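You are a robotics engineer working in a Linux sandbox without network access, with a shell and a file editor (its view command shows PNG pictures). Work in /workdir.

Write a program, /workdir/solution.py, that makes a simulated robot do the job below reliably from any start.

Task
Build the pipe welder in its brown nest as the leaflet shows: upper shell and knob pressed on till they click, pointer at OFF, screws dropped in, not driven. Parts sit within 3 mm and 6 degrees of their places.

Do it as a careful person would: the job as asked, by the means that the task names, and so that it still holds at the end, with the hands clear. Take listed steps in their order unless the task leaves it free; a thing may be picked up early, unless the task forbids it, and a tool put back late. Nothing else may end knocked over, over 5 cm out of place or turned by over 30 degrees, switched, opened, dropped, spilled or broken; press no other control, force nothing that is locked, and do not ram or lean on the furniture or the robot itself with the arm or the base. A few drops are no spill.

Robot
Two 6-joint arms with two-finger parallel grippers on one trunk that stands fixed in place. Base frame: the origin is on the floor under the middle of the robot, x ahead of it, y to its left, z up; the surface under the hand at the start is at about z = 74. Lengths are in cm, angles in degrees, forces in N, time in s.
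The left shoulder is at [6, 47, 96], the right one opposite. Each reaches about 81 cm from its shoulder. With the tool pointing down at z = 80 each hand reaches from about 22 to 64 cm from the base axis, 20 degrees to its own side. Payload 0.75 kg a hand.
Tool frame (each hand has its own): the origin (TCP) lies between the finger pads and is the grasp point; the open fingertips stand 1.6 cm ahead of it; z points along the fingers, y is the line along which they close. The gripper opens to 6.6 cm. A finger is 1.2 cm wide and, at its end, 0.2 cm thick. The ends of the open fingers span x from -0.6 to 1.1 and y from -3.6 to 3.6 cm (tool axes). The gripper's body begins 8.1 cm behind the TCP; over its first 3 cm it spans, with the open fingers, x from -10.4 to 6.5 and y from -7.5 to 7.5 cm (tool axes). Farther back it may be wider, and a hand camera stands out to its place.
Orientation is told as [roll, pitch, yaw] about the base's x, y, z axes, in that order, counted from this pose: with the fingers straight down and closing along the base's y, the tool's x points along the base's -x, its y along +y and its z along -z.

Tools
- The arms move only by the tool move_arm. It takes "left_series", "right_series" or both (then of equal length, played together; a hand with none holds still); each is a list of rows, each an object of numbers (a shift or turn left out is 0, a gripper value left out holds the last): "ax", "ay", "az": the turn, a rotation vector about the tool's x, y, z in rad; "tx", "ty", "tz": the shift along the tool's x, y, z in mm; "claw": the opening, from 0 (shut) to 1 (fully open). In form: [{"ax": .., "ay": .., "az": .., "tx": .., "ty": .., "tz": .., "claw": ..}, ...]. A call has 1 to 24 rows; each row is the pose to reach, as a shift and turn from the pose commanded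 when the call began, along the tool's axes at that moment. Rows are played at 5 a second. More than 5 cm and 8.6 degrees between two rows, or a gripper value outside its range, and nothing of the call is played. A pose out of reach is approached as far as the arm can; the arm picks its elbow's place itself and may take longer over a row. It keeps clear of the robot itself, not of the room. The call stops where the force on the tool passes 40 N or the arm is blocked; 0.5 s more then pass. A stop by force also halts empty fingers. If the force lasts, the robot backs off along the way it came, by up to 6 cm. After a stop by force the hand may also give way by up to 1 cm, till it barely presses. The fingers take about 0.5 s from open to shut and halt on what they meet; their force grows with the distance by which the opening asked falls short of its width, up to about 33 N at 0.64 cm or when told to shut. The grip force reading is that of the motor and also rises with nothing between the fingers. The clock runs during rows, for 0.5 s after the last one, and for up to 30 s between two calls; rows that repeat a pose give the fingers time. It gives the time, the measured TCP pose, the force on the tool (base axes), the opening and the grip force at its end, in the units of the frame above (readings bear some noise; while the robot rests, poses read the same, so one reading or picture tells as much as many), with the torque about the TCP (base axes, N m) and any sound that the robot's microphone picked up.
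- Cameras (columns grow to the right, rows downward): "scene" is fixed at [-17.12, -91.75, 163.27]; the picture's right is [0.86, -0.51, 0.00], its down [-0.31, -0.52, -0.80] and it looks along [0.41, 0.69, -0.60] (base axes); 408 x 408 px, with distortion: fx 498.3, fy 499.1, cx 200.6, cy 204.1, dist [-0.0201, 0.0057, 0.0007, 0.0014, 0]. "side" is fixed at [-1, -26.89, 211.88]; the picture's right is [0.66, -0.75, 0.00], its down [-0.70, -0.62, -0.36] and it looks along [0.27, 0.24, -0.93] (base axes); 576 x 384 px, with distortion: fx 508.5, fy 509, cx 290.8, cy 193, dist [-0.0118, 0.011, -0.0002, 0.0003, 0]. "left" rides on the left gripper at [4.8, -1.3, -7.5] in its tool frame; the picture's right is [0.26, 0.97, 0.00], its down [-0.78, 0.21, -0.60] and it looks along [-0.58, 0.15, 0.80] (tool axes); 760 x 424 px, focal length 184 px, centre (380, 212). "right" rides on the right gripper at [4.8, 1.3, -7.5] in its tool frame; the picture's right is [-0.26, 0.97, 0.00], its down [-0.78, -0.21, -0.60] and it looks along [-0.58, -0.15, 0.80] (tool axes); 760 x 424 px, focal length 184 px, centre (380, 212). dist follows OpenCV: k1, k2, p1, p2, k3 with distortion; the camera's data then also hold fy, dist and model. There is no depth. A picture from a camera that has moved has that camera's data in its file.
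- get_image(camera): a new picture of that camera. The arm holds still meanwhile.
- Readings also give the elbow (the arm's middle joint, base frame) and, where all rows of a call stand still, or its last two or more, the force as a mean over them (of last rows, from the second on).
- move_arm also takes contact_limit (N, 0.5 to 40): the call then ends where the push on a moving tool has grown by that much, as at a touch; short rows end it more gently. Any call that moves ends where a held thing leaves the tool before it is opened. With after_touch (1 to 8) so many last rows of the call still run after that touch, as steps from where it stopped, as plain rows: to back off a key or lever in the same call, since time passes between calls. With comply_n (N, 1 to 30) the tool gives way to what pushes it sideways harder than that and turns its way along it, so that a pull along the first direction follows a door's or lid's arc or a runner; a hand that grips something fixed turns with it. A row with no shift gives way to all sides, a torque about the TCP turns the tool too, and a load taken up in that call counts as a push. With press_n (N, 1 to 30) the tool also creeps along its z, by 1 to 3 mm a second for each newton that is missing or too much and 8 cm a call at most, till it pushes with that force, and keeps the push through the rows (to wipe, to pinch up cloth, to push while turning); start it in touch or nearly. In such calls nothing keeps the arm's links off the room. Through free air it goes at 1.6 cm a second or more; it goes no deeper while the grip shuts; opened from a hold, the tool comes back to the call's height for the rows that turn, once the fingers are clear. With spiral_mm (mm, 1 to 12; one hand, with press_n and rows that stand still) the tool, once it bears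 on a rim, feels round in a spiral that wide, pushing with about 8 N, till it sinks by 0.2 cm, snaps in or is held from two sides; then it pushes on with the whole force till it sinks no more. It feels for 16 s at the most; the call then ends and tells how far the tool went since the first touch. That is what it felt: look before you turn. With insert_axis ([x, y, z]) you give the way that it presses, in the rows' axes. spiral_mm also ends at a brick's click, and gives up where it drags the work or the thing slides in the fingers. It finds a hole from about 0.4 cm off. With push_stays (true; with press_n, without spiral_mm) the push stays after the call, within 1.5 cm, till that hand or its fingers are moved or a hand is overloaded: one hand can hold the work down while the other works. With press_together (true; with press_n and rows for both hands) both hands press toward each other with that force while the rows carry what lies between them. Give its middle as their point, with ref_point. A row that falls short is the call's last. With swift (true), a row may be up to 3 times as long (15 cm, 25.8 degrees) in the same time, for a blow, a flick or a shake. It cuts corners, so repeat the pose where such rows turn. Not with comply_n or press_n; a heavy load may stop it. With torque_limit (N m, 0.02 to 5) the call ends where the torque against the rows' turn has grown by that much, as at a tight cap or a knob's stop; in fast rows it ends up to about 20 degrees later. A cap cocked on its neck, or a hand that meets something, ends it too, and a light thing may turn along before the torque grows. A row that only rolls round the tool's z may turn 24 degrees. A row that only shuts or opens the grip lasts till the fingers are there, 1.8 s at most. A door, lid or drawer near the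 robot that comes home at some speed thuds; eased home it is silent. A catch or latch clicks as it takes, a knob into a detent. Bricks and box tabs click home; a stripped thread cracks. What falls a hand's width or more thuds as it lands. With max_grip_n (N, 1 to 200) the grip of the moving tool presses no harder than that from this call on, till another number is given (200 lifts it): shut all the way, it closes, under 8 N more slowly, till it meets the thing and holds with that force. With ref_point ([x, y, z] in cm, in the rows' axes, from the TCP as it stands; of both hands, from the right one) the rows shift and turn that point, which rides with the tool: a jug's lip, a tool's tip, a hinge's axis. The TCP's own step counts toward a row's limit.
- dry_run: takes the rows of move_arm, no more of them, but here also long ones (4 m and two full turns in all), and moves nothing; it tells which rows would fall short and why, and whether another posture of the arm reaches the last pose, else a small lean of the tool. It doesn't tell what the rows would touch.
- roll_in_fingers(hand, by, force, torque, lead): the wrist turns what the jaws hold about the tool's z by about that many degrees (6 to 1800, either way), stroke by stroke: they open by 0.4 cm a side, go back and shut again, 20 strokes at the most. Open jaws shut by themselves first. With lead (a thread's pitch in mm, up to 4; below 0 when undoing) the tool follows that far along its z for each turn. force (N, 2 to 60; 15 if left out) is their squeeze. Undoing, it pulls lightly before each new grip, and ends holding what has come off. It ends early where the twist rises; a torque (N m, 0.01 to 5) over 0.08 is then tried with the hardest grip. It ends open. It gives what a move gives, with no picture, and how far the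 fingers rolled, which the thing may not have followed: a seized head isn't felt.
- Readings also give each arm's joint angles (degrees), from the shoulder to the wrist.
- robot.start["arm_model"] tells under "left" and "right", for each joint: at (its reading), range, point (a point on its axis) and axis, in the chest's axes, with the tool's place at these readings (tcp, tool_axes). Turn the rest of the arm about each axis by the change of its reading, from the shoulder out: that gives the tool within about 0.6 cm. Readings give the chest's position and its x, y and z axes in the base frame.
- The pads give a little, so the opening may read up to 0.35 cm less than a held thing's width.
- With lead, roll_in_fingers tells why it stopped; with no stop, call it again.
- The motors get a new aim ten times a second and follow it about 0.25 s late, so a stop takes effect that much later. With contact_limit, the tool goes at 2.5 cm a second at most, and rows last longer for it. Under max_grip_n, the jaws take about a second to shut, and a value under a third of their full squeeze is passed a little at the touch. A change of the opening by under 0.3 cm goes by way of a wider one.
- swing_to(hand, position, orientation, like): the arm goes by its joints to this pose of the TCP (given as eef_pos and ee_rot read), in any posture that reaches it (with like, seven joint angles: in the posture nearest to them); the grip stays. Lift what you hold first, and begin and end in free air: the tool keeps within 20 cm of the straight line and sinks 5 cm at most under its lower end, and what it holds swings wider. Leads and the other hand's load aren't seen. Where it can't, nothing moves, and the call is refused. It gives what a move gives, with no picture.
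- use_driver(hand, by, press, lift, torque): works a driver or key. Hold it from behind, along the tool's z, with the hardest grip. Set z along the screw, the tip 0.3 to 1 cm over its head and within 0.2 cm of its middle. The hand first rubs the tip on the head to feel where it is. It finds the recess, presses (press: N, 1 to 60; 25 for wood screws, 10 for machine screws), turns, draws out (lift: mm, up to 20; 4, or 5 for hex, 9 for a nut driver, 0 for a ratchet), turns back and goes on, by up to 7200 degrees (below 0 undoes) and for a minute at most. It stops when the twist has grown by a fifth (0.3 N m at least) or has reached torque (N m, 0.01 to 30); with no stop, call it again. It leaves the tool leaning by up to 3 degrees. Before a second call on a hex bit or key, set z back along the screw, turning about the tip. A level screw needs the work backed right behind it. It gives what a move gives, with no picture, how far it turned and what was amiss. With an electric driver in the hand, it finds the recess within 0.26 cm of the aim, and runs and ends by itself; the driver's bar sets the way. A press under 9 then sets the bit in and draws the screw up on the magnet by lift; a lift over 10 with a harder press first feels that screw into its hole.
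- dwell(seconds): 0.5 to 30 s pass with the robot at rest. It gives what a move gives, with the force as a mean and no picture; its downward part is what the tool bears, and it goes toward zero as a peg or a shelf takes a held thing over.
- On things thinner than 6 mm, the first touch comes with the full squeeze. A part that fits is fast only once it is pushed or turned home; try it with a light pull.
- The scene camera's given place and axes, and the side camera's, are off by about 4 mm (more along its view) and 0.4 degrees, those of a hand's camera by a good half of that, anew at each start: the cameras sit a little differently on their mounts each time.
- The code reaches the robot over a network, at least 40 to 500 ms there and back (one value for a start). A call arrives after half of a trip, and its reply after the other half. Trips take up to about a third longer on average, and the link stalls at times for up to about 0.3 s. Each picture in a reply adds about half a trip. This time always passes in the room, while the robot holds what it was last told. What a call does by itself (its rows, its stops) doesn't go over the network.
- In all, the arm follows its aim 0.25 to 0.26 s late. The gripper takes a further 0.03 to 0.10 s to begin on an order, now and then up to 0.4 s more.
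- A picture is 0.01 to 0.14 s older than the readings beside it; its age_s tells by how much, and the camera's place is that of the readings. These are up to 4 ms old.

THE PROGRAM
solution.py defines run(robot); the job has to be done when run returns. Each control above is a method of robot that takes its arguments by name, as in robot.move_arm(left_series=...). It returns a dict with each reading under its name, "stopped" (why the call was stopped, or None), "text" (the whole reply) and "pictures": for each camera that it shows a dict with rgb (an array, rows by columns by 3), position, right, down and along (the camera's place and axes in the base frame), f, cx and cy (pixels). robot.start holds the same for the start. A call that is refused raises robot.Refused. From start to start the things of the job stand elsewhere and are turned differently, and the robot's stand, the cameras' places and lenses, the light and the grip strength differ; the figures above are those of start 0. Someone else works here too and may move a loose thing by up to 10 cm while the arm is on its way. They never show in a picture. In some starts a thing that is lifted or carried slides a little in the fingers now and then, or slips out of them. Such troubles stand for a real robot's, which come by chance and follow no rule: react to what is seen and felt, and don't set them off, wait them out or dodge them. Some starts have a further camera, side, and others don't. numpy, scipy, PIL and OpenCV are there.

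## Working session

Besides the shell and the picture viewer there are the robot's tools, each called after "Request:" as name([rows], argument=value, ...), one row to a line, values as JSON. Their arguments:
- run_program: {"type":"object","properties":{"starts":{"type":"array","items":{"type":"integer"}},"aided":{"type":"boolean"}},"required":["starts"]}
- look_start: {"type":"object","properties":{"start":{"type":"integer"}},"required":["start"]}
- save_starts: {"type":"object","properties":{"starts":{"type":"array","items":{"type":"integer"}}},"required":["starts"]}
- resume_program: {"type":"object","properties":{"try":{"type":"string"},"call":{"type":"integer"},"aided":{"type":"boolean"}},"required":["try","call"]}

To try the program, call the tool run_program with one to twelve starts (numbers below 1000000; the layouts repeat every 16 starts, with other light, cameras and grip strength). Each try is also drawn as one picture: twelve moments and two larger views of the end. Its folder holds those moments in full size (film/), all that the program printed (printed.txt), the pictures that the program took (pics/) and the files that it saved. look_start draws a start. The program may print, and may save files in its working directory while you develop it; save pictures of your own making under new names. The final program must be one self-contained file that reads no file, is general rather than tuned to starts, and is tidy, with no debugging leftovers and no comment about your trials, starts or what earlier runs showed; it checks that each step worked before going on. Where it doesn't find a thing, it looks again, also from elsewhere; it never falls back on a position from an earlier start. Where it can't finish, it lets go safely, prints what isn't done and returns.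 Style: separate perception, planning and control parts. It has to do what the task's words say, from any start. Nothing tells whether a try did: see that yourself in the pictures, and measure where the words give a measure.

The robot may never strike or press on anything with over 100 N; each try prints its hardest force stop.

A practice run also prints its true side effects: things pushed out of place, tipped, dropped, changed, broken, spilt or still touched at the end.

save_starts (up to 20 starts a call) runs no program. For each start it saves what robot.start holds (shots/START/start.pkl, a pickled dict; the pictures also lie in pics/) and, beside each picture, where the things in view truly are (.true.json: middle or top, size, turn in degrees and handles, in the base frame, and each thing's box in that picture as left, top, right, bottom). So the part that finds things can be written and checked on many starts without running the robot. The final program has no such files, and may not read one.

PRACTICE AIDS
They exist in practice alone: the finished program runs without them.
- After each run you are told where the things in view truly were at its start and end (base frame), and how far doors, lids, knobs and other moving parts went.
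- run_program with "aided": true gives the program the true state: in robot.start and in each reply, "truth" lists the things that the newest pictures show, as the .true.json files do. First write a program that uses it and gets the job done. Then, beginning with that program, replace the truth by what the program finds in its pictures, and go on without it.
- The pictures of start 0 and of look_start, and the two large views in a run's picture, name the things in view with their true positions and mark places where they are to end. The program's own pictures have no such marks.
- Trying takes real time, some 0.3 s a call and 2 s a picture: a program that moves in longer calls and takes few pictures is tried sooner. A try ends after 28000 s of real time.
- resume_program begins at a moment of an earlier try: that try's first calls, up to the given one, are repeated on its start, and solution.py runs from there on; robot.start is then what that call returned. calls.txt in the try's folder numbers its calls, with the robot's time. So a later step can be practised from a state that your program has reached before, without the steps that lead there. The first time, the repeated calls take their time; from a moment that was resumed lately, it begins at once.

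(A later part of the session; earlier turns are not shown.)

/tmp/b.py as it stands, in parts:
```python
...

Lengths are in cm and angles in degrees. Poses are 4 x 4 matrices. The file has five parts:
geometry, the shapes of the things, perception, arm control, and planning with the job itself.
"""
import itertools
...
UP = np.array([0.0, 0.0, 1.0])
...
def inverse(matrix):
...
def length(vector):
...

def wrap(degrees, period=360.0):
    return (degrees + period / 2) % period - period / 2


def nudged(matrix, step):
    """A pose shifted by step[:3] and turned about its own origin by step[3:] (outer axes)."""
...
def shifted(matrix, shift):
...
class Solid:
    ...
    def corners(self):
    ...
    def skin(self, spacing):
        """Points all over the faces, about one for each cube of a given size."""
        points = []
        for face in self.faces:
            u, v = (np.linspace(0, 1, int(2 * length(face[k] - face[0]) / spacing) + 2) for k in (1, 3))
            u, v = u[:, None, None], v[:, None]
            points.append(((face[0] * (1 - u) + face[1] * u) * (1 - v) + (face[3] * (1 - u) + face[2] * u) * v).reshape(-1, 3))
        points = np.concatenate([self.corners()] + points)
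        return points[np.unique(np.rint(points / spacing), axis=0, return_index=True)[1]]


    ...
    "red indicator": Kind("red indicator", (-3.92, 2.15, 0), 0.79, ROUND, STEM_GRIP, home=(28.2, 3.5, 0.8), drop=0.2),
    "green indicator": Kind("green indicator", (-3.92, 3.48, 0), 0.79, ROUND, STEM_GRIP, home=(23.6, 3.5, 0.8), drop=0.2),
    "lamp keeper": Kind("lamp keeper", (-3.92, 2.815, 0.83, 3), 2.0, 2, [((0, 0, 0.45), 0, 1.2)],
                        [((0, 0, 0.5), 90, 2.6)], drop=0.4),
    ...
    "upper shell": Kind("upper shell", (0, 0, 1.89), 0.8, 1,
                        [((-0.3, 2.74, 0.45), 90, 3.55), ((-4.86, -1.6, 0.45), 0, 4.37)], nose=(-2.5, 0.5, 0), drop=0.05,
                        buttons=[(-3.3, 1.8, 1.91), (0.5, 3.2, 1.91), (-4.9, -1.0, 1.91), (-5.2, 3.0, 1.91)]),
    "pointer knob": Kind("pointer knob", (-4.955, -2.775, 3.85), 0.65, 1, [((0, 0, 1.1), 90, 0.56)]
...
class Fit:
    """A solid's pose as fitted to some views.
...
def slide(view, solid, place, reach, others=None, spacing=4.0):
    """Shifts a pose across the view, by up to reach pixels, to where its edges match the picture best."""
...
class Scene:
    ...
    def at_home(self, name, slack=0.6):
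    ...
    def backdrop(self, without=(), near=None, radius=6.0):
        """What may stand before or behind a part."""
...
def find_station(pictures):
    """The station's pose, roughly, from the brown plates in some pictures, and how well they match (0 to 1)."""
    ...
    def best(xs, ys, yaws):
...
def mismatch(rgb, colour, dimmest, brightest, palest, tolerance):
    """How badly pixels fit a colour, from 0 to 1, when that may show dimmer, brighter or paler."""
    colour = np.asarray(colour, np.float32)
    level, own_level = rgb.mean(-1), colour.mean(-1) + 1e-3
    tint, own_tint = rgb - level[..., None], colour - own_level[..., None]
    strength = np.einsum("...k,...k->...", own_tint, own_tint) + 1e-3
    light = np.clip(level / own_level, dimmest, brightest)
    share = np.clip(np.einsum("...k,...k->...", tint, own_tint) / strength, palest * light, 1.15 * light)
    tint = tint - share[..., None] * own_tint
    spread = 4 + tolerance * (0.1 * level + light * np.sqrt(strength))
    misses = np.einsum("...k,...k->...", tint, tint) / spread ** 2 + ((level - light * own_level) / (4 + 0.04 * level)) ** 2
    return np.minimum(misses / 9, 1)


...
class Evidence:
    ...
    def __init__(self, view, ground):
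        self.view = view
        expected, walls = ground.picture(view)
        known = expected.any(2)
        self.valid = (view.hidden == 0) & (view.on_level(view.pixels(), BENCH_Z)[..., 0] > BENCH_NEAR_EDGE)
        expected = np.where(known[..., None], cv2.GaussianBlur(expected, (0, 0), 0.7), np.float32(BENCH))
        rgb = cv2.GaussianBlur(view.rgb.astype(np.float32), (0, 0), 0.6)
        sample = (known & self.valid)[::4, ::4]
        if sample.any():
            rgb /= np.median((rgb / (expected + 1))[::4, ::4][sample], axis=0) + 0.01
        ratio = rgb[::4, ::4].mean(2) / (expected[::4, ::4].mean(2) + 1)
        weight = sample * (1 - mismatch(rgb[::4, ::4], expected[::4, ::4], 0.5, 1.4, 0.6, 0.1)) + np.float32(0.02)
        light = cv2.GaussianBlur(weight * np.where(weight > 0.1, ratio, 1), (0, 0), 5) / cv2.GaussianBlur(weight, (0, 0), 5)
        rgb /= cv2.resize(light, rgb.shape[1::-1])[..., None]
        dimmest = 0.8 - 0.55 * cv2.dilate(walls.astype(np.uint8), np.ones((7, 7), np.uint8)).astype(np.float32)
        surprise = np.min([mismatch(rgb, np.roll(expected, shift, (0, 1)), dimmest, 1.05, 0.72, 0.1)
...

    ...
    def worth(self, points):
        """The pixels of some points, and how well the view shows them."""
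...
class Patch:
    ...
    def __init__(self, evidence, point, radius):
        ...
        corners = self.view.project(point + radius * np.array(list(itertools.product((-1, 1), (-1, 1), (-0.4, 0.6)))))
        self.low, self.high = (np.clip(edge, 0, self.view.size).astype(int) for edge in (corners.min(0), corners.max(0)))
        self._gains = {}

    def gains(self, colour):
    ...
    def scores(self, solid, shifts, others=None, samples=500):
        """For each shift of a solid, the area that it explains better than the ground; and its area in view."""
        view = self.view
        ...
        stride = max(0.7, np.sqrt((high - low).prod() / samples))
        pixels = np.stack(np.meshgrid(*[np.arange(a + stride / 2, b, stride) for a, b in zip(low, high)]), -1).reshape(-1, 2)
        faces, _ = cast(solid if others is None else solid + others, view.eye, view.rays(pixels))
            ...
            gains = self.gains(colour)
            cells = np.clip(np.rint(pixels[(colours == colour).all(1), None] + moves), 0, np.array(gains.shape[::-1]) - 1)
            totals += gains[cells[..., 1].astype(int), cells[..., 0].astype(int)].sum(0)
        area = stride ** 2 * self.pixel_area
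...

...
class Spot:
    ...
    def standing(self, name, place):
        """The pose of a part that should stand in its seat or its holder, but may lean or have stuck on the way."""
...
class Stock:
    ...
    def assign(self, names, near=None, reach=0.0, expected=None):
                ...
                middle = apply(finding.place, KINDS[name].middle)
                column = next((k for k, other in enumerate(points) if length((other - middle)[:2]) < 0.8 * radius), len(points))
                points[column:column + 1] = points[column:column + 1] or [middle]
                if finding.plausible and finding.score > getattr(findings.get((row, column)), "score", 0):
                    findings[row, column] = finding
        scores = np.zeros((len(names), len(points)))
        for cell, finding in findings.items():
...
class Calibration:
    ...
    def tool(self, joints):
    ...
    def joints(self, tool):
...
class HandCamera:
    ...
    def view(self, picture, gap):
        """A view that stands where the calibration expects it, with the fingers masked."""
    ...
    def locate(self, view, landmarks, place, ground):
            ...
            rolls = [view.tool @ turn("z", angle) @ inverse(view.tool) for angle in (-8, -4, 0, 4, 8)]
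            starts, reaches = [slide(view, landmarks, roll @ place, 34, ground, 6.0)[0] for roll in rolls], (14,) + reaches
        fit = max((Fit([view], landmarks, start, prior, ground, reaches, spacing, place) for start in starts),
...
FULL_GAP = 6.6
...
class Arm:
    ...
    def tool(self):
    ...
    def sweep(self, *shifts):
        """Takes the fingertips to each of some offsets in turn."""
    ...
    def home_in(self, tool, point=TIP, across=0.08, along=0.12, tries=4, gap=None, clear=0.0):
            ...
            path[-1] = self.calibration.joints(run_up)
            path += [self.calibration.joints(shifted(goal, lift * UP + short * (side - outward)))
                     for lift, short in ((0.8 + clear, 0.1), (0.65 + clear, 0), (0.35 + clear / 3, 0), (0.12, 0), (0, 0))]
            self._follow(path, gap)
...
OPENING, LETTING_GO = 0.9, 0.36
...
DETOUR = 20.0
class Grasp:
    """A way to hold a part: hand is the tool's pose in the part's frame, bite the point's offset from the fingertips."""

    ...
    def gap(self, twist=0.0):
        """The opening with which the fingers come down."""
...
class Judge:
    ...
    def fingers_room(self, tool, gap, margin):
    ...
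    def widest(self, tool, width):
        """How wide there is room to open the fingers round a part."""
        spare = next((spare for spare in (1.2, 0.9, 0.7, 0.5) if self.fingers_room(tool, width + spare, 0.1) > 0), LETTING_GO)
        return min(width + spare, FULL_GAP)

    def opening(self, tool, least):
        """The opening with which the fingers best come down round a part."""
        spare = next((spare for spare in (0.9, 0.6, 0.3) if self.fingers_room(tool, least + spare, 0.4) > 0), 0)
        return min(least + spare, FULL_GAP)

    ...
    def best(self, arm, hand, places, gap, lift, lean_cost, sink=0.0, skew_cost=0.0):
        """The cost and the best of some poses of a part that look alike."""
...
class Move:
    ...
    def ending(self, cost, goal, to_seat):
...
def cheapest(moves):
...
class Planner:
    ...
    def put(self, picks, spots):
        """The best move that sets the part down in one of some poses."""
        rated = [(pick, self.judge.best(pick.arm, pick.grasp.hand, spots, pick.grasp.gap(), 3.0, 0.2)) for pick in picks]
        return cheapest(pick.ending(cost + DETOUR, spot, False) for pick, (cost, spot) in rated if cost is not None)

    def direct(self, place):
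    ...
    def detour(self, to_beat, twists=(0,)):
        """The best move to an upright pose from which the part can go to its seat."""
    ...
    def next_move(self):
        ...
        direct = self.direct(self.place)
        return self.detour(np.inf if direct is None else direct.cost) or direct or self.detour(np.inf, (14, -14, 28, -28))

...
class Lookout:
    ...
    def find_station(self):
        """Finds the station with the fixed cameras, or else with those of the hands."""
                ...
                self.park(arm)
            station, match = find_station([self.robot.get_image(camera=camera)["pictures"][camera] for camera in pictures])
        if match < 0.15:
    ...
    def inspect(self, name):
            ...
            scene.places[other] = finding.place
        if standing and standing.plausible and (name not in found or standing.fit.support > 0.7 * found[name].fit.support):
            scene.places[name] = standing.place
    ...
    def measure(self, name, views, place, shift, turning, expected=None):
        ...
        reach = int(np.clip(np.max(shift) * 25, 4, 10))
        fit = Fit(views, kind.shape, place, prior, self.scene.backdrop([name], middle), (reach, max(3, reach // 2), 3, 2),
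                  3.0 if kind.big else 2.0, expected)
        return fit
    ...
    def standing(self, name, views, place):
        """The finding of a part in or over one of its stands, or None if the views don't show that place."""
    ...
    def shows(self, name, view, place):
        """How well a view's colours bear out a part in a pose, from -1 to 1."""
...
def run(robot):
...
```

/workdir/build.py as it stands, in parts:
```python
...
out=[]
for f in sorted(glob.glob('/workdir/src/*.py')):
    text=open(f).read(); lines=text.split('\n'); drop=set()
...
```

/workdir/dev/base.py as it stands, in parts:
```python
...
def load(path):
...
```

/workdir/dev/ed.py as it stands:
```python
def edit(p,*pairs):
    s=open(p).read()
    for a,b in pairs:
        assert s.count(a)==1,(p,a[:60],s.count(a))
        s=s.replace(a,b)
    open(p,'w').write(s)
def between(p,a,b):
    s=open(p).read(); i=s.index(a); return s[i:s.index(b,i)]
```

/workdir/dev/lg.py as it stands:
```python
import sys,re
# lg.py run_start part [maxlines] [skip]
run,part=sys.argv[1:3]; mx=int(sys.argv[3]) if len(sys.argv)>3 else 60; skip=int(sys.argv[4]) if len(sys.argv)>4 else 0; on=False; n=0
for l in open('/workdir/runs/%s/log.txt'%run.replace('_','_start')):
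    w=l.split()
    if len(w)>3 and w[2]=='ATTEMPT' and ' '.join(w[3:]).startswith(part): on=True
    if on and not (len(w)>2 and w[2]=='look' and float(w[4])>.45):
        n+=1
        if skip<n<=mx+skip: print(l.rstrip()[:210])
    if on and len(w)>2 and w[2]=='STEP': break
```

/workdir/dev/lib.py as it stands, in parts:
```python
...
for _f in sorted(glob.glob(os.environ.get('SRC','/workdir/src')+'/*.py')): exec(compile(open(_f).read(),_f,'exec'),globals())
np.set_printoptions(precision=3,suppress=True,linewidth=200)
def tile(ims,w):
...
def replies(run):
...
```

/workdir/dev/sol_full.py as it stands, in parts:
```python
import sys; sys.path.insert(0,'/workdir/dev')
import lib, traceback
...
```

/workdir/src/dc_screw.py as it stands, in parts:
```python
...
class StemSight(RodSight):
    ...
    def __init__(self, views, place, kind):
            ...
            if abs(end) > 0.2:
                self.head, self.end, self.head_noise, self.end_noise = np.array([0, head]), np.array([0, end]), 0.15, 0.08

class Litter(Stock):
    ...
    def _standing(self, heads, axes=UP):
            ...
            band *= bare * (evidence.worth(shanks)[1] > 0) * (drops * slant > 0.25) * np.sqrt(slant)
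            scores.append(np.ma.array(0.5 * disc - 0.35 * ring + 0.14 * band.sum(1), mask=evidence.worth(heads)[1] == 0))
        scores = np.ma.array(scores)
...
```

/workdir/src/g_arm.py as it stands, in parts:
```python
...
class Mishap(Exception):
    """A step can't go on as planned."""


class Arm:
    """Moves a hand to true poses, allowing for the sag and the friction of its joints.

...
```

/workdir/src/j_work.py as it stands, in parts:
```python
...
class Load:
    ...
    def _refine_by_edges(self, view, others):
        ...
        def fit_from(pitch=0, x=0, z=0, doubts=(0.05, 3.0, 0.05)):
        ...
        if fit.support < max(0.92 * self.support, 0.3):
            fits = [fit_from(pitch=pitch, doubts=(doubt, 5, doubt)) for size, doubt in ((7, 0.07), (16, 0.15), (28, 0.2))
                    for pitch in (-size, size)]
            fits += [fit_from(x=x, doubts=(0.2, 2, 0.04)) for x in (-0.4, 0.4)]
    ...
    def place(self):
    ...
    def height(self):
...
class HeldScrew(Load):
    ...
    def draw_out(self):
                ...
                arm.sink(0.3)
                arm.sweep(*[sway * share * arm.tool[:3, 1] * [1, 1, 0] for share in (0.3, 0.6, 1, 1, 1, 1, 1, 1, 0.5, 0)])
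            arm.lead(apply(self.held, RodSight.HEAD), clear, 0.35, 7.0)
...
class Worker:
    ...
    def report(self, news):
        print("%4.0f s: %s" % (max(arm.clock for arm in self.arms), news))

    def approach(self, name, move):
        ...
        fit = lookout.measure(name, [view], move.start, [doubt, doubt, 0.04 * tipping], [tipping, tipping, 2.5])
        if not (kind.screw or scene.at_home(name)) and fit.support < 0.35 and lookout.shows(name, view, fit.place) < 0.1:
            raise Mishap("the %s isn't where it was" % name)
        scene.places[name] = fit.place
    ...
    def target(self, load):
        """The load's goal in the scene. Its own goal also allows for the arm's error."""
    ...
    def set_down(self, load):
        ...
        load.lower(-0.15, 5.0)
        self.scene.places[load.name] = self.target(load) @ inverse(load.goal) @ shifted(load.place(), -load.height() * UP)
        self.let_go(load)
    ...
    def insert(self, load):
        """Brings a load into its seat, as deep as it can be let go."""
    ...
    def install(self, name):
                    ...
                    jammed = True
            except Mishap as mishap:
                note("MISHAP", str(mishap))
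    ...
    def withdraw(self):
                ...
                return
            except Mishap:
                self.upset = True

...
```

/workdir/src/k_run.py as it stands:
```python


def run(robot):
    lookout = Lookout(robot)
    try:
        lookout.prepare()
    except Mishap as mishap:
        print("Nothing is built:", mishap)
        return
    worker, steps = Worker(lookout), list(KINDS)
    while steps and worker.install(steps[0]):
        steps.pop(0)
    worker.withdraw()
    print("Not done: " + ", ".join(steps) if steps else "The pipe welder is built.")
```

```bash
cd /workdir; cat > /tmp/e3.py <<'EOF'
import sys; sys.path.insert(0,'/workdir/dev')
from ed import edit
S='/workdir/src/'
edit(S+'a_geometry.py',
('''            points.append(((face[0] * (1 - u) + face[1] * u) * (1 - v) + (face[3] * (1 - u) + face[2] * u) * v).reshape(-1, 3))
''','''            near, far = face[0] * (1 - u) + face[1] * u, face[3] * (1 - u) + face[2] * u
            points.append((near * (1 - v) + far * v).reshape(-1, 3))
'''),
('''def wrap(degrees, period=360.0):
    return (degrees + period / 2) % period - period / 2


''',''),
('''Lengths are in cm and angles in degrees. Poses are 4 x 4 matrices. The file has five parts:
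geometry, the shapes of the things, perception, arm control, and planning with the job itself.
''','''Lengths are in cm and angles in degrees. Poses are 4 x 4 matrices. The parts of the file are
geometry, the shapes of the things, perception, arm control, planning, and the job itself.
'''))
edit('/workdir/dev/lib.py',("np.set_printoptions(","def wrap(degrees, period=360.0): return (degrees + period / 2) % period - period / 2\nnp.set_printoptions("))
edit(S+'b_shapes.py',
('''STEM_GRIP, home=(23.6, 3.5, 0.8), drop=0.2),''','''STEM_GRIP, home=(23.6, 3.5, 0.8),
                            drop=0.2),'''),
('''nose=(-2.5, 0.5, 0), drop=0.05,
                        buttons=[''','''nose=(-2.5, 0.5, 0),
                        drop=0.05, buttons=['''))
edit(S+'db_evidence.py',
('''    misses = np.einsum("...k,...k->...", tint, tint) / spread ** 2 + ((level - light * own_level) / (4 + 0.04 * level)) ** 2
    return np.minimum(misses / 9, 1)''','''    off_level = (level - light * own_level) / (4 + 0.04 * level)
    return np.minimum((np.einsum("...k,...k->...", tint, tint) / spread ** 2 + off_level ** 2) / 9, 1)'''),
('''        light = cv2.GaussianBlur(weight * np.where(weight > 0.1, ratio, 1), (0, 0), 5) / cv2.GaussianBlur(weight, (0, 0), 5)
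        rgb /= cv2.resize(light, rgb.shape[1::-1])[..., None]''','''        light = cv2.GaussianBlur(weight * np.where(weight > 0.1, ratio, 1), (0, 0), 5)
        rgb /= cv2.resize(light / cv2.GaussianBlur(weight, (0, 0), 5), rgb.shape[1::-1])[..., None]'''),
('''        self.low, self.high = (np.clip(edge, 0, self.view.size).astype(int) for edge in (corners.min(0), corners.max(0)))''',
 '''        self.low, self.high = np.clip([corners.min(0), corners.max(0)], 0, self.view.size).astype(int)'''),
('''        pixels = np.stack(np.meshgrid(*[np.arange(a + stride / 2, b, stride) for a, b in zip(low, high)]), -1).reshape(-1, 2)''',
 '''        ticks = [np.arange(first + stride / 2, last, stride) for first, last in zip(low, high)]
        pixels = np.stack(np.meshgrid(*ticks), -1).reshape(-1, 2)'''),
('''            cells = np.clip(np.rint(pixels[(colours == colour).all(1), None] + moves), 0, np.array(gains.shape[::-1]) - 1)
            totals += gains[cells[..., 1].astype(int), cells[..., 0].astype(int)].sum(0)''',
 '''            cells = np.rint(pixels[(colours == colour).all(1), None] + moves).astype(int)
            cells = np.clip(cells, 0, np.array(gains.shape[::-1]) - 1)
            totals += gains[cells[..., 1], cells[..., 0]].sum(0)'''),
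('''                column = next((k for k, other in enumerate(points) if length((other - middle)[:2]) < 0.8 * radius), len(points))
                points[column:column + 1] = points[column:column + 1] or [middle]
''','''                column = next((k for k, other in enumerate(points) if length((other - middle)[:2]) < 0.8 * radius),
                              len(points))
                if column == len(points):
                    points.append(middle)
'''))
edit(S+'dc_screw.py',
('''                self.head, self.end, self.head_noise, self.end_noise = np.array([0, head]), np.array([0, end]), 0.15, 0.08''',
 '''                self.head, self.end = np.array([0, head]), np.array([0, end])
                self.head_noise, self.end_noise = 0.15, 0.08'''),
('''            scores.append(np.ma.array(0.5 * disc - 0.35 * ring + 0.14 * band.sum(1), mask=evidence.worth(heads)[1] == 0))''',
 '''            unseen = evidence.worth(heads)[1] == 0
            scores.append(np.ma.array(0.5 * disc - 0.35 * ring + 0.14 * band.sum(1), mask=unseen))'''))
edit(S+'f_eye.py',
('''            starts, reaches = [slide(view, landmarks, roll @ place, 34, ground, 6.0)[0] for roll in rolls], (14,) + reaches''',
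 '''            starts = [slide(view, landmarks, roll @ place, 34, ground, 6.0)[0] for roll in rolls]
            reaches = (14,) + reaches'''))
edit(S+'g_arm.py',
('''            path += [self.calibration.joints(shifted(goal, lift * UP + short * (side - outward)))
                     for lift, short in ((0.8 + clear, 0.1), (0.65 + clear, 0), (0.35 + clear / 3, 0), (0.12, 0), (0, 0))]''',
 '''            stages = (0.8 + clear, 0.1), (0.65 + clear, 0), (0.35 + clear / 3, 0), (0.12, 0), (0, 0)
            path += [self.calibration.joints(shifted(goal, lift * UP + short * (side - outward)))
                     for lift, short in stages]'''))
edit(S+'h_plan.py',
('''    """A way to hold a part: hand is the tool's pose in the part's frame, bite the point's offset from the fingertips."""''',
 '''    """A way to hold a part. hand: the tool's pose in the part's frame. bite: the point's offset from the fingertips."""'''),
('''        spare = next((spare for spare in (1.2, 0.9, 0.7, 0.5) if self.fingers_room(tool, width + spare, 0.1) > 0), LETTING_GO)
        return min(width + spare, FULL_GAP)''','''        spares = (spare for spare in (1.2, 0.9, 0.7, 0.5) if self.fingers_room(tool, width + spare, 0.1) > 0)
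        return min(width + next(spares, LETTING_GO), FULL_GAP)'''),
('''        spare = next((spare for spare in (0.9, 0.6, 0.3) if self.fingers_room(tool, least + spare, 0.4) > 0), 0)
        return min(least + spare, FULL_GAP)''','''        spares = (spare for spare in (0.9, 0.6, 0.3) if self.fingers_room(tool, least + spare, 0.4) > 0)
        return min(least + next(spares, 0), FULL_GAP)'''),
('''        rated = [(pick, self.judge.best(pick.arm, pick.grasp.hand, spots, pick.grasp.gap(), 3.0, 0.2)) for pick in picks]
        return cheapest(pick.ending(cost + DETOUR, spot, False) for pick, (cost, spot) in rated if cost is not None)''',
 '''        rated = [self.judge.best(pick.arm, pick.grasp.hand, spots, pick.grasp.gap(), 3.0, 0.2) for pick in picks]
        return cheapest(pick.ending(cost + DETOUR, spot, False)
                        for pick, (cost, spot) in zip(picks, rated) if cost is not None)'''),
('''        return self.detour(np.inf if direct is None else direct.cost) or direct or self.detour(np.inf, (14, -14, 28, -28))''',
 '''        to_beat = np.inf if direct is None else direct.cost
        return self.detour(to_beat) or direct or self.detour(np.inf, (14, -14, 28, -28))'''))
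edit(S+'i_look.py',
('''            station, match = find_station([self.robot.get_image(camera=camera)["pictures"][camera] for camera in pictures])''',
 '''            station, match = find_station([self.robot.get_image(camera=name)["pictures"][name] for name in pictures])'''),
('''        if standing and standing.plausible and (name not in found or standing.fit.support > 0.7 * found[name].fit.support):''',
 '''        rival = 0.7 * found[name].fit.support if name in found else -1.0
        if standing and standing.plausible and standing.fit.support > rival:'''),
('''        fit = Fit(views, kind.shape, place, prior, self.scene.backdrop([name], middle), (reach, max(3, reach // 2), 3, 2),
                  3.0 if kind.big else 2.0, expected)''','''        fit = Fit(views, kind.shape, place, prior, self.scene.backdrop([name], middle),
                  (reach, max(3, reach // 2), 3, 2), 3.0 if kind.big else 2.0, expected)'''))
edit(S+'j_work.py',
('''            fits = [fit_from(pitch=pitch, doubts=(doubt, 5, doubt)) for size, doubt in ((7, 0.07), (16, 0.15), (28, 0.2))
                    for pitch in (-size, size)]''','''            fits = [fit_from(pitch=pitch, doubts=(doubt, 5, doubt))
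                    for size, doubt in ((7, 0.07), (16, 0.15), (28, 0.2)) for pitch in (-size, size)]'''),
('''                arm.sweep(*[sway * share * arm.tool[:3, 1] * [1, 1, 0] for share in (0.3, 0.6, 1, 1, 1, 1, 1, 1, 0.5, 0)])''',
 '''                aside = sway * arm.tool[:3, 1] * [1, 1, 0]
                arm.sweep(*[share * aside for share in (0.3, 0.6, 1, 1, 1, 1, 1, 1, 0.5, 0)])'''),
('''        if not (kind.screw or scene.at_home(name)) and fit.support < 0.35 and lookout.shows(name, view, fit.place) < 0.1:
''','''        doubtful = not (kind.screw or scene.at_home(name)) and fit.support < 0.35
        if doubtful and lookout.shows(name, view, fit.place) < 0.1:
'''),
('''        self.scene.places[load.name] = self.target(load) @ inverse(load.goal) @ shifted(load.place(), -load.height() * UP)''',
 '''        standing = shifted(load.place(), -load.height() * UP)
        self.scene.places[load.name] = self.target(load) @ inverse(load.goal) @ standing'''),
('''        print("%4.0f s: %s" % (max(arm.clock for arm in self.arms), news))''','''        print("%4.0f s: %s" % (max(arm.reply["clock"] for arm in self.arms), news))'''))
EOF
python /tmp/e3.py; python build.py /tmp/b.py | grep -v "unused local"; python -c "
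import pickle; d=pickle.load(open('/workdir/shots/0/start.pkl','rb')); print([k for k in d], d['clock'])"; cat dev/t_fake.py; cat dev/sol_full.py; sed -n 140,200p dev/lib.py
```

```text
undefined set() unused {'run'}
long [(492, 121)]
3098 lines
['stopped', 'text', 'clock', 'left_eef_pos', 'left_ee_rot', 'left_contact_force', 'left_moment', 'left_finger_gap', 'left_grip_force', 'left_joint angles', 'left_elbow', 'right_eef_pos', 'right_ee_rot', 'right_contact_force', 'right_moment', 'right_finger_gap', 'right_grip_force', 'right_joint angles', 'right_elbow', 'chest position', 'chest axes', 'pictures', 'arm_model'] 0.0
from lib import *
import lib
LOG['f']=sys.stdout; LOG['pics']=False
R,w,name=restore('026_start42',int(sys.argv[1]))
pic=R.start
def send(arm,aims,gap=None,**o):
    arm.aim=aims[-1]; j=arm.chain.solve(arm.aim); sag,fr=arm._slack(j); arm.joints=j+sag-arm.heading*fr
    if gap is not None: arm.gap=max(gap,.45); arm.grip=12*(gap<.4)
    arm.force=np.array([0,0,2.])
    if w.load is not None and w.load.tries<5 and w.load.height()<1.9: arm.force[2]=5
Arm._send=send
def look(arm):
    p=dict(pic['pictures'][arm.side]); c=arm.chain.forward(arm.joints)@inverse(tool_of(pic,arm.side))@View(p).camera
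    p.update(position=c[:3,3],right=c[:3,0],down=c[:3,1],along=c[:3,2]); return p,arm.camera.view(p,arm.gap)
Arm.look=look
o=HeldScrew.landing
def landing(L):
    r=o(L); print('   aim',(r-L.goal)[:3,3],'tool lean %.1f'%tool_lean(L.tool_at(0)),'tip err',(L.tool_at(0)@L.held)[:3,3]-L.goal[:3,3]); return r
HeldScrew.landing=landing
lib.ATTEMPTS=1
print(w.install(name))
import sys; sys.path.insert(0,'/workdir/dev')
import lib, traceback
from lib import *
lib.ATTEMPTS=7
class Late(BaseException): pass
def run(robot):
    s,R=dev_robot(robot); k=Lookout(R); k.prepare(); w=Worker(k); bad=[]
    inner=lib.note
    def timed(*a,**kw):
        inner(*a,**kw)
        if a[0]=='ATTEMPT' and LOG['clock']>2100: raise Late()
    lib.note=timed
    for n in KINDS:
        try: ok=w.install(n)
        except Late: bad.append('late '+n); break
        except Exception:
            note('CRASH',traceback.format_exc()); ok=False; w.upset=True
        dev_truth(R,k.scene,n,s); note('STEP',n,ok,'cpu',time.process_time())
        if not ok:
            bad.append(n); w.withdraw()
            if n.endswith('shell') or len(bad)>2: break
    w.withdraw(); print('bad',bad)
        S=screw; im=crop(S.views[-1],apply(S.place,[0,0,1.1]),2.0,360,[([apply(S.place,S.HEAD)+S.head@S.axes,S.place[:3,3]+S.end@S.axes],(255,0,0))],.8)
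    if im is not None:
        LOG['n']+=1; tag='#%d'%LOG['n']; os.makedirs('fits',exist_ok=True); cv2.imwrite('fits/%03d.jpg'%LOG['n'],label(im,tag+' '+' '.join(map(_fmt,a[:3])))[...,::-1])
    print('%d c%d'%(LOG.get('clock',0),LOG.get('calls',0)),*map(_fmt,a),tag,file=LOG['f'],flush=True)
class Spy:
    """robot wrapper that keeps the clock and the truth, and records the replies"""
    def __init__(s,r): s.r=r; s.start=r.start; s.Refused=r.Refused; s.truth={}; s.all=[]; s.rec=open('replies.pkl','wb'); pickle.dump(('start',{},dict(r.start)),s.rec); LOG['record']=True
    def __getattr__(s,k):
        f=getattr(s.r,k)
        def g(*a,**kw):
            try: o=f(*a,**kw)
            except s.Refused as e:
                note('REFUSED',k,str(e)[:200]); pickle.dump((k,kw,None),s.rec); raise
            pickle.dump((k,kw,dict(o)),s.rec); s.rec.flush(); digest(s,o)
            return o
        return g
def digest(s,o):
    LOG['calls']=LOG.get('calls',0)+1; LOG['clock']=o.get('clock',LOG.get('clock',0))
    if o.get('truth'):
        t=o['truth']; s.all=t['things'] if isinstance(t,dict) else t; s.truth={x['name']:x for x in s.all}
    if o.get('stopped'): note('STOPPED',o['stopped'][:110])
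    if o.get('heard'): note('SOUND',o['heard'])
def replies(run):
    f=open('/workdir/runs/%s/replies.pkl'%run,'rb')
    while True:
        try: yield pickle.load(f)
        except (EOFError,pickle.UnpicklingError): return
class Replay:
    """plays a run's recorded replies from a call on"""
    class Refused(Exception): pass
    def __init__(s,run,call=0):
        s.it=replies(run); s.start=next(s.it)[2]; s.truth={}; s.all=[]; n=0
        while n<call: n+=next(s.it)[2] is not None
        LOG['calls']=call
    def __getattr__(s,k):
        if k.startswith('_'): raise AttributeError(k)
        def g(*a,**kw):
            kk,_,o=next(s.it)
            if kk!=k: raise SystemExit('replay diverged at %d: %s for %s'%(LOG['calls'],k,kk))
            if o is None: raise s.Refused()
            digest(s,o); return o
        return g
def restore(run,call):
    R=Replay(run,call); w,name=load_snapshot('/workdir/runs/%s/snaps/%04d.pkl'%(run,call),R); return R,w,name
def said(arm): return ' / '.join(l for l in arm.reply['text'].split('\n') if not l.startswith(('left_','right_','clock','chest','left joints','right joints')))
def dev_robot(robot):
    s=int(re.findall(r'start(\d+)',os.getcwd())[-1]); R=LOG['robot']=Spy(robot); dev_fill(R,s); return s,R
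def dev_truth(R,sc,n,s):
    M=sc.station@inverse(station_pose(s)); seat=inverse(M)@sc.seat(n)
    t=R.truth.get(n) or (min((x for x in R.all if x['name']=='shell screw'),key=lambda x:length(x['centre']-apply(seat,KINDS[n].middle)),default=None) if n[:5]=='screw' else None)
    if t: note('TRUTH',n,apply(inverse(seat),t['centre'])-KINDS[n].middle,'yaw',round(wrap(t['yaw']-yaw_of(seat),360/KINDS[n].turns)),'tilt',t['tilt'])
def dev_fill(R,s):
    """a resumed run's start lacks pictures and arm model"""
    R.start=st=dict(R.start); st['pictures']=dict(st.get('pictures') or {})
    for h in ('left','right'):
        if h not in st['pictures']: st['pictures'][h]=R.get_image(camera=h)['pictures'][h]
    for k in ('arm_model','chest position'):
        if k not in st: st[k]=startof(s%16)[k]

def fitpics(fit,n=360,dots=True):
    o=[];k=0
```

```bash
cd /workdir; python - <<'EOF'
import sys; sys.path.insert(0,'/workdir/dev')
from ed import edit
edit('/workdir/src/b_shapes.py',('''0.05, buttons=[(-3.3, 1.8, 1.91), (0.5, 3.2, 1.91), (-4.9, -1.0, 1.91), (-5.2, 3.0, 1.91)]),''','''0.05, buttons=[(x, y, 1.91) for x, y in ((-3.3, 1.8), (0.5, 3.2), (-4.9, -1), (-5.2, 3))]),'''))
EOF
python build.py /tmp/b.py | grep -v "unused local"; sed -n 490,493p /tmp/b.py; python dev/summ.py 032 | cut -c1-420
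```

```text
undefined set() unused {'run'}
long []
3098 lines
    "upper shell": Kind("upper shell", (0, 0, 1.89), 0.8, 1,
                        [((-0.3, 2.74, 0.45), 90, 3.55), ((-4.86, -1.6, 0.45), 0, 4.37)], nose=(-2.5, 0.5, 0),
                        drop=0.05, buttons=[(x, y, 1.91) for x, y in ((-3.3, 1.8), (0.5, 3.2), (-4.9, -1), (-5.2, 3))]),
    "pointer knob": Kind("pointer knob", (-4.955, -2.775, 3.85), 0.65, 1, [((0, 0, 1.1), 90, 0.56)]
56 prep80 low:DPi(117) red:Pi(34) gre:Pi(29) lam:Pi(58) mic:Pi(40) dia:Pi(54) sha:Pi(52) ter:P.i(55) blu:Pi(54) roc:P...i(90) mai:Pi(53) hea:PSMPi(140) upp:P..i<snap>(121) poi:Pi<snap>(38) s:PMPMPi(90) s:P.i(53) s:PMP............i.iSMiiMi(331) s:P..i(66) s:PMDMDMDPMPMPM!!(166) cpu 130.48
57 prep92 low:DPi(132) red:Pi(39) gre:Pi(32) lam:Pi(66) mic:P.....i(116) dia:Pi(56) sha:PMPi(107) ter:Pi(61) blu:Pi(52) roc:Pi(66) mai:P.i(72) hea:Pi(74) upp:Pi<snap>(72) poi:Pi<snap>(44) s:P.....i(131) s:Pi(46) s:P..i(80) s:Pi(49) s:PMPiPMPMPMPMPM!!(244) cpu 124.70
58 prep84 low:Pi(76) red:Pi(39) gre:Pi(40) lam:P.i(97) mic:P.i(51) dia:Pi(52) sha:DPi(96) ter:Pi(53) blu:DPi(107) roc:DPi(97) mai:Pi(59) hea:Pi(55) upp:Pi<snap>(50) poi:Pi<snap>(48) s:Pi(48) s:P..i(64) s:PSMPSMPSMP.iSM(163) s:Pi(54) s:PMDM!!(197) cpu 145.97
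59 prep78 low:DPi(124) red:Pi(35) gre:Pi(37) lam:Pi(49) mic:Pi(35) dia:P.i(66) sha:Pi(49) ter:P...ii(93) blu:PiiiPM(126) roc:Pi(56) mai:P.i(63) hea:Pi(55) upp:PiPii<snap>(190) poi:Pi<snap>(44) s:P.i(52) s:Pi(40) s:Pi(39) s:Pi(42) s:PMDMPSMDPMP...i(237) cpu 131.67
60 prep84 low:DPi(132) red:Pi(34) gre:Pi(29) lam:P.i(68) mic:P.....i(102) dia:P.i(80) sha:Pi(45) ter:PMDPi(121) blu:Pi(53) roc:Pi(59) mai:DDPi(156) hea:P.i(94) upp:Pi<snap>(85) poi:Pi<snap>(49) s:P.i(57) s:Pi(43) s:P..i(66) s:Pi(44) s:PMP.i(111) cpu 124.52
61 prep82 low:Pi(81) red:Pi(37) gre:Pi(35) lam:Pi(75) mic:P...i(83) dia:P.i(85) sha:DMDS<thud>MPi(213) ter:Pi(49) blu:DP......MP.i(241) roc:P.i....MPi(176) mai:Pi(55) hea:Pi(63) upp:Pi<snap>(81) poi:Pi<snap>(52) s:Pi(52) s:PSMPMPMPMPMPMPM!!(143) s:Pi(56) s:Pi(40) s:PMDMDMDMDMDMD!!(247) cpu 189.80
62 prep82 low:PMDPi(145) red:Pi(31) gre:Pi(30) lam:Pi(56) mic:P.i(48) dia:P.i(71) sha:Pi(44) ter:P.i(64) blu:Pi(53) roc:Pi(52) mai:Pi(53) hea:Pi(54) upp:Pi<snap>(64) poi:Pi<snap>(56) s:P.i(57) s:P.i(53) s:PMPi(66) s:Pi(38) s:PMMM!!(292) cpu 148.64
63 prep85 low:Pi(82) red:Pi(43) gre:Pi(37) lam:Pii(71) mic:P.i(57) dia:Pi(61) sha:Pi(45) ter:P.i.i(101) blu:Pi(61) roc:Pi(56) mai:Pi(48) hea:Pi(61) upp:Pi<snap>(80) poi:Pi<snap>(45) s:P.SMDMDMDMDMDMDM!!(187) s:Pi(54) s:Pi(46) s:P.i(70) s:PMDMDMDMDMDMDM!!(158) cpu 119.25
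64 prep96 low:PSMPMPi(181) red:Pi(40) gre:Pi(40) lam:Pi(69) mic:Pi...i(126) dia:Pi(65) sha:Pi(52) ter:Pi(63) blu:Pi(58) roc:Pi(60) mai:Pi(68) hea:Pi(63) upp:Pi<snap>(64) poi:Pi<snap>(51) s:Pi(60) s:Pi(48) s:Pi(52) s:Pi(59) s:PSMDMDSMDMDPMPM!!(303) cpu 125.89
65 prep89 low:DPi(132) red:Pi(37) gre:Pi(34) lam:Pi(59) mic:P.i(52) dia:DP.i(116) sha:Pi(50) ter:P.i(74) blu:DDPi(156) roc:Pi(56) mai:Pi(63) hea:Pi(69) upp:Pi<snap>(69) poi:Pi<snap>(46) s:P.i(67) s:Pi(40) s:Pi(53) s:Pi(50) s:PMDMDMDMDMDMDM!!(136) cpu 122.99
66 prep96 low:Pi(91) red:Pi(44) gre:Pi(35) lam:P.i(72) mic:P.i(56) dia:Pi(61) sha:Pi(55) ter:Pi(58) blu:Pi(58) roc:P.i(85) mai:Pi(62) hea:Pi(68) upp:PiPiiPi<snap>(359) poi:Pi<snap>(46) s:P..i(85) s:P.i(63) s:P..i(98) s:Pi(51) s:PMPi(152) cpu 110.78
67 prep78 low:Pi(79) red:Pi(32) gre:Pi(32) lam:Pi(65) mic:P.i(54) dia:Pi(60) sha:P.i(68) ter:P...i(85) blu:Pi(53) roc:Pi(50) mai:P.i(62) hea:Pi(53) upp:Pi<snap>(73) poi:Pi<snap>(47) s:Pi(44) s:Pi(36) s:Pi(37) s:P..i(68) s:PMPMPMPM!!(235) cpu 127.79
```

```bash
cd /workdir; python dev/lg.py 032_63 "screw 1" 26 | cut -c1-190; echo; python dev/lg.py 032_56 "screw 3" 400 | grep -v " look \|measure\|rod" | cut -c1-190 | head -60
```

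```text
933 c539 ATTEMPT screw 1 0
933 c539 PLAN screw 1 left 0.55 24 0 True 13.37
943 c542 measure screw 1 0.36 37 [-0.0 0.0 -0.0|-0.0 -0.0 -0.0] #112
951 c548 near screw 1 1.60 [0.14 -0.04 -0.07] 0.40
953 c549 grip screw 1 0.48 14.10 0.50
956 c552 out [-0.00 -0.07 1.37] [10.60 -7.20 -4.30] 0.48 13.90
960 c555 rod 0.44 [-0.16 0.07] 1.45 4.15 #113
963 c557 measure upper shell 0.55 228 [0.5 0.8 -0.1|0.0 -0.0 0.2] #114
968 c561 TRY screw 1 no [0.93 -0.26] (0.2 0.7 0.3 F5)
973 c566 stood (2.5 3.0 -2.1 F6) 5.91
975 c567 STOPPED stopped in row 4 (left hand): the held thing left the tool; the commanded pose is now the measured one
975 c567 MISHAP stopped in row 4 (left hand): the held thing left the tool; the commanded pose is now the measured one
975 c567 ATTEMPT screw 1 1
984 c573 share [0.18 0.00] 0.19 0.11 0.01 76.88
984 c573 share [0.18 0.00] 0.16 0.06 0.01 77.33
984 c573 share [0.22 0.00] 0.08 0.03 25.00 78.04
984 c573 share [0.08 0.00] 0.12 0.04 24.99 78.04
984 c573 share [0.01 0.00] 0.08 0.03 45.00 78.07
984 c573 standing screw 1 sc 0.1 q -0.90 sup 0.19 [-0.0 -0.0 -0.0|0.0 -0.0 0.0] False #115
984 c573 litter 0.37 [1.03 4.45 4.58] 108.79
995 c577 share [0.37 0.01] 0.12 0.09 0.00 74.40
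995 c577 share [0.34 0.00] 0.09 0.04 25.00 75.56
995 c577 share [0.42 0.16] 0.03 0.01 0.00 74.85
995 c577 share [0.35 0.00] 0.11 0.04 25.00 75.56
995 c577 share [0.65 0.25] 0.05 0.02 25.00 75.55
995 c577 standing screw 1 sc 0.1 q -0.78 sup 0.12 [-0.0 0.0 -0.0|-0.0 -0.0 -0.0] False #116

1158 c727 ATTEMPT screw 3 0
1158 c727 PLAN screw 3 right 0.55 16 0 True 9.60
1168 c733 near screw 3 1.60 [-0.17 -0.19 -0.41] 2.00
1168 c733 MISHAP the fingers don't get round the screw 3
1168 c733 ATTEMPT screw 3 1
1178 c739 share [1.00 1.00] 0.57 1.10 0.00 74.40
1178 c739 share [1.00 0.99] 0.33 0.33 0.00 74.85
1178 c739 share [1.00 0.56] 0.26 0.22 0.00 75.30
1178 c739 share [0.22 1.00] 0.25 0.21 25.00 76.21
1178 c739 share [0.56 0.90] 0.19 0.15 25.00 75.56
1178 c739 standing screw 3 sc 1.1 q 0.45 sup 0.57 [0.1 0.1 0.1|-0.1 0.2 -0.0] True #138
1178 c739 PLAN screw 3 right 0.55 16 0 True 19.59
1191 c748 near screw 3 1.60 [-0.27 -0.14 -0.32] 0.50
1193 c749 grip screw 3 0.49 14.10 1.10
1197 c754 out [0.25 0.04 1.94] [1.30 1.00 -4.00] 0.49 15.00
1214 c770 TRY screw 3 no [-0.33 1.69] (-2.3 0.3 -1.2 F6)
1214 c770 stood (-1.7 -0.5 -0.9 F6) 3.07
1229 c784 TRY screw 3 no [-0.70 -0.47] (-0.1 -0.0 -1.7 F5)
1231 c785 stood (0.4 -0.9 -1.6 F7) 4.21
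1243 c796 TRY screw 3 no [-0.06 1.26] (-1.0 -0.3 -1.6 F5)
1243 c796 stood (-1.3 -0.2 -1.3 F5) 2.62
1257 c808 TRY screw 3 no [-0.17 -0.14] (-0.1 -0.2 -1.2 F5)
1257 c808 stood (0.1 -0.2 -1.1 F5) 3.07
1275 c825 TRY screw 3 no [0.89 1.22] (-2.1 1.9 -1.2 F7)
1276 c826 stood (-1.2 0.8 -1.5 F8) 3.53
1291 c839 TRY screw 3 no [2.33 0.46] (-0.7 2.8 -1.7 F6)
1291 c839 stood (-0.5 2.2 -1.5 F6) 3.49
1305 c852 TRY screw 3 no [2.12 1.08] (-1.3 2.6 -1.0 F5)
1306 c853 stood (-1.1 2.1 -1.2 F8) 6.41
1319 c865 TRY screw 3 no [2.05 0.63] (-0.9 2.6 -2.1 F6)
1320 c866 stood (-0.6 1.9 -2.0 F8) 5.84
1334 c878 TRY screw 3 no [-0.59 0.65] (-0.9 -0.4 -1.7 F5)
1335 c879 stood (-0.7 -0.7 -2.1 F7) 5.39
1349 c892 TRY screw 3 no [0.36 0.42] (-0.8 2.0 -2.5 F6)
1350 c893 stood (-0.4 0.2 -2.6 F7) 5.80
1365 c907 TRY screw 3 no [0.29 -1.53] (1.2 0.9 -2.5 F5)
1366 c908 stood (1.5 0.2 -2.7 F8) 6.02
1381 c922 TRY screw 3 no [2.79 -2.44] (2.0 3.8 -3.0 F6)
1382 c923 stood (2.4 2.7 -3.1 F7) 7.17
1397 c937 TRY screw 3 IN [-3.93 0.47] (-0.6 -3.7 -6.9 F4)
1397 c938 hole [0.04 -0.61] 1.21 0.49 (-0.6 -3.7 -6.9 F4) #166
1412 c951 TRY screw 3 no [1.98 -3.22] (2.9 2.5 -3.3 F5)
1414 c952 stood (3.3 1.7 -5.9 F4) 3.73
1414 c953 hole [-0.20 -0.02] 1.43 0.49 (3.3 1.7 -5.9 F4) #169
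1416 c955 down (-1.3 0.8 -7.0 F9)
1431 c969 TRY screw 3 IN [2.31 -0.55] (0.4 2.5 -6.3 F2)
1431 c970 hole [-0.08 -0.08] 1.30 0.32 (0.4 2.5 -6.3 F2) #172
1434 c972 ATTEMPT screw 3 2
1450 c987 TRY screw 3 IN [3.74 0.46] (-0.6 4.0 -6.1 F2)
1450 c988 hole [-0.13 0.33] 1.10 0.24 (-0.6 4.0 -6.1 F2) #175
1467 c1003 TRY screw 3 IN [0.06 -0.69] (0.9 0.0 -5.1 F2)
1467 c1004 hole [-0.31 0.17] 1.27 0.24 (0.9 0.0 -5.1 F2) #178
1467 c1004 MISHAP the screw 3 doesn't go in
1467 c1004 ATTEMPT screw 3 3
1480 c1017 TRY screw 3 IN [-2.87 -2.10] (1.8 -2.6 -6.3 F3)
1480 c1018 hole [0.00 0.09] 0.36 0.24 (1.8 -2.5 -6.3 F3) #181
1484 c1021 down (-1.4 1.1 -12.2 F3)
1486 c1023 open 1.75 1.71 0.00 0.10
1489 c1026 share [0.68] 0.22 0.33 0.00 76.90
1489 c1026 share [0.61] 0.26 0.25 25.00 78.06
```

```bash
cd /workdir; cat > dev/t_built.py <<'EOF'
"""replays a recorded run through a built file; reports the first call that differs"""
import sys,os,pickle,time,importlib.util
os.environ['OPENBLAS_NUM_THREADS']='1'
import numpy as np
spec=importlib.util.spec_from_file_location('sol',sys.argv[1]); m=importlib.util.module_from_spec(spec); spec.loader.exec_module(m)
f=open('/workdir/runs/%s/replies.pkl'%sys.argv[2],'rb')
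def flat(x):
    if isinstance(x,dict): return [v for k in sorted(x) for v in flat(x[k])]
    if isinstance(x,(list,tuple)): return [v for y in x for v in flat(y)]
    return [x] if isinstance(x,(int,float)) else []
class R:
    class Refused(Exception): pass
    start=pickle.load(f)[2]; n=0; first=None
    def __getattr__(s,k):
        def g(**kw):
            kk,kw0,o=pickle.load(f); R.n+=1
            a,b=flat(kw),flat(kw0)
            if R.first is None and (len(a)!=len(b) or a and np.abs(np.subtract(a,b)).max()>1e-3): R.first=R.n; print('differs at',R.n,k,kk,len(a),len(b))
            if kk!=k: raise SystemExit('diverged %d'%R.n)
            if o is None: raise s.Refused()
            return o
        return g
m.run(R())
EOF
(timeout 500 python dev/t_built.py /tmp/b.py 032_start57 > /tmp/o57.txt 2>&1 &) ; time timeout 500 python dev/t_built.py /tmp/b.py 032_start67; cat /tmp/o57.txt
```

```text
 158 s: the lower shell is in
 190 s: the red indicator is in
 221 s: the green indicator is in
 286 s: the lamp keeper is in
 340 s: the mica shield is in
 400 s: the dial thermostat is in
 469 s: the shaft bush is in
 554 s: the terminal block is in
 606 s: the blue capacitor is in
 656 s: the rocker switch is in
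 718 s: the mains inlet is in
 771 s: the heater unit is in
 844 s: the upper shell is in
 891 s: the pointer knob is in
differs at 550 move_arm move_arm 126 126
 936 s: the screw 1 is in
 971 s: the screw 2 is in
1009 s: the screw 3 is in
1076 s: the screw 4 is in
diverged 734

real	1m11.125s
user	1m9.391s
sys	0m0.735s
```

```bash
cd /workdir; cat /tmp/o57.txt | tail -8; python - <<'EOF'
import sys; sys.path.insert(0,'/workdir/dev')
from ed import edit
S='/workdir/src/'
edit(S+'g_arm.py',('''    """A step can't go on as planned."""
''','''    """A step can't go on as planned."""


SETBACKS = (Mishap, ValueError, LookupError, cv2.error)  # A picture that shows too little can defeat a fit.
'''))
edit(S+'j_work.py',('except Mishap as mishap:','except SETBACKS as mishap:'),('''            except Mishap:
                self.upset''','''            except SETBACKS:
                self.upset'''))
edit(S+'k_run.py',('except Mishap as mishap:','except SETBACKS as mishap:'))
EOF
python build.py | grep -v "unused local"; rm -rf bak/src_035; cp -r src bak/src_035; cp solution.py bak/solution_035.py; grep -n "note(\|trace\|state(" solution.py; tail -16 solution.py; python -c "import solution"; pgrep -fa python; df -h /workdir | tail -1
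```

```text
 891 s: the mains inlet is in
 965 s: the heater unit is in
1037 s: the upper shell is in
1082 s: the pointer knob is in
differs at 579 move_arm move_arm 105 91
1213 s: the screw 1 is in
1259 s: the screw 2 isn't in its seat yet
diverged 721
undefined set() unused {'run'}
long []
3101 lines
76:    cosine = (np.trace(first[:3, :3].T @ second[:3, :3]) - 1) / 2
1703:        blur = view.focal[0] * (np.sqrt(np.trace(doubt[3:, 3:])) + np.sqrt(np.trace(doubt[:3, :3])) / 18)
    """A held part's pose after it has turned about the line between the fingertips."""
    return pose(TIP) @ turn("y", degrees) @ pose(-TIP) @ held


def run(robot):
    lookout = Lookout(robot)
    try:
        lookout.prepare()
    except SETBACKS as mishap:
        print("Nothing is built:", mishap)
        return
    worker, steps = Worker(lookout), list(KINDS)
    while steps and worker.install(steps[0]):
        steps.pop(0)
    worker.withdraw()
    print("Not done: " + ", ".join(steps) if steps else "The pipe welder is built.")
/dev/vda        252G   34G   48G  42% /
```

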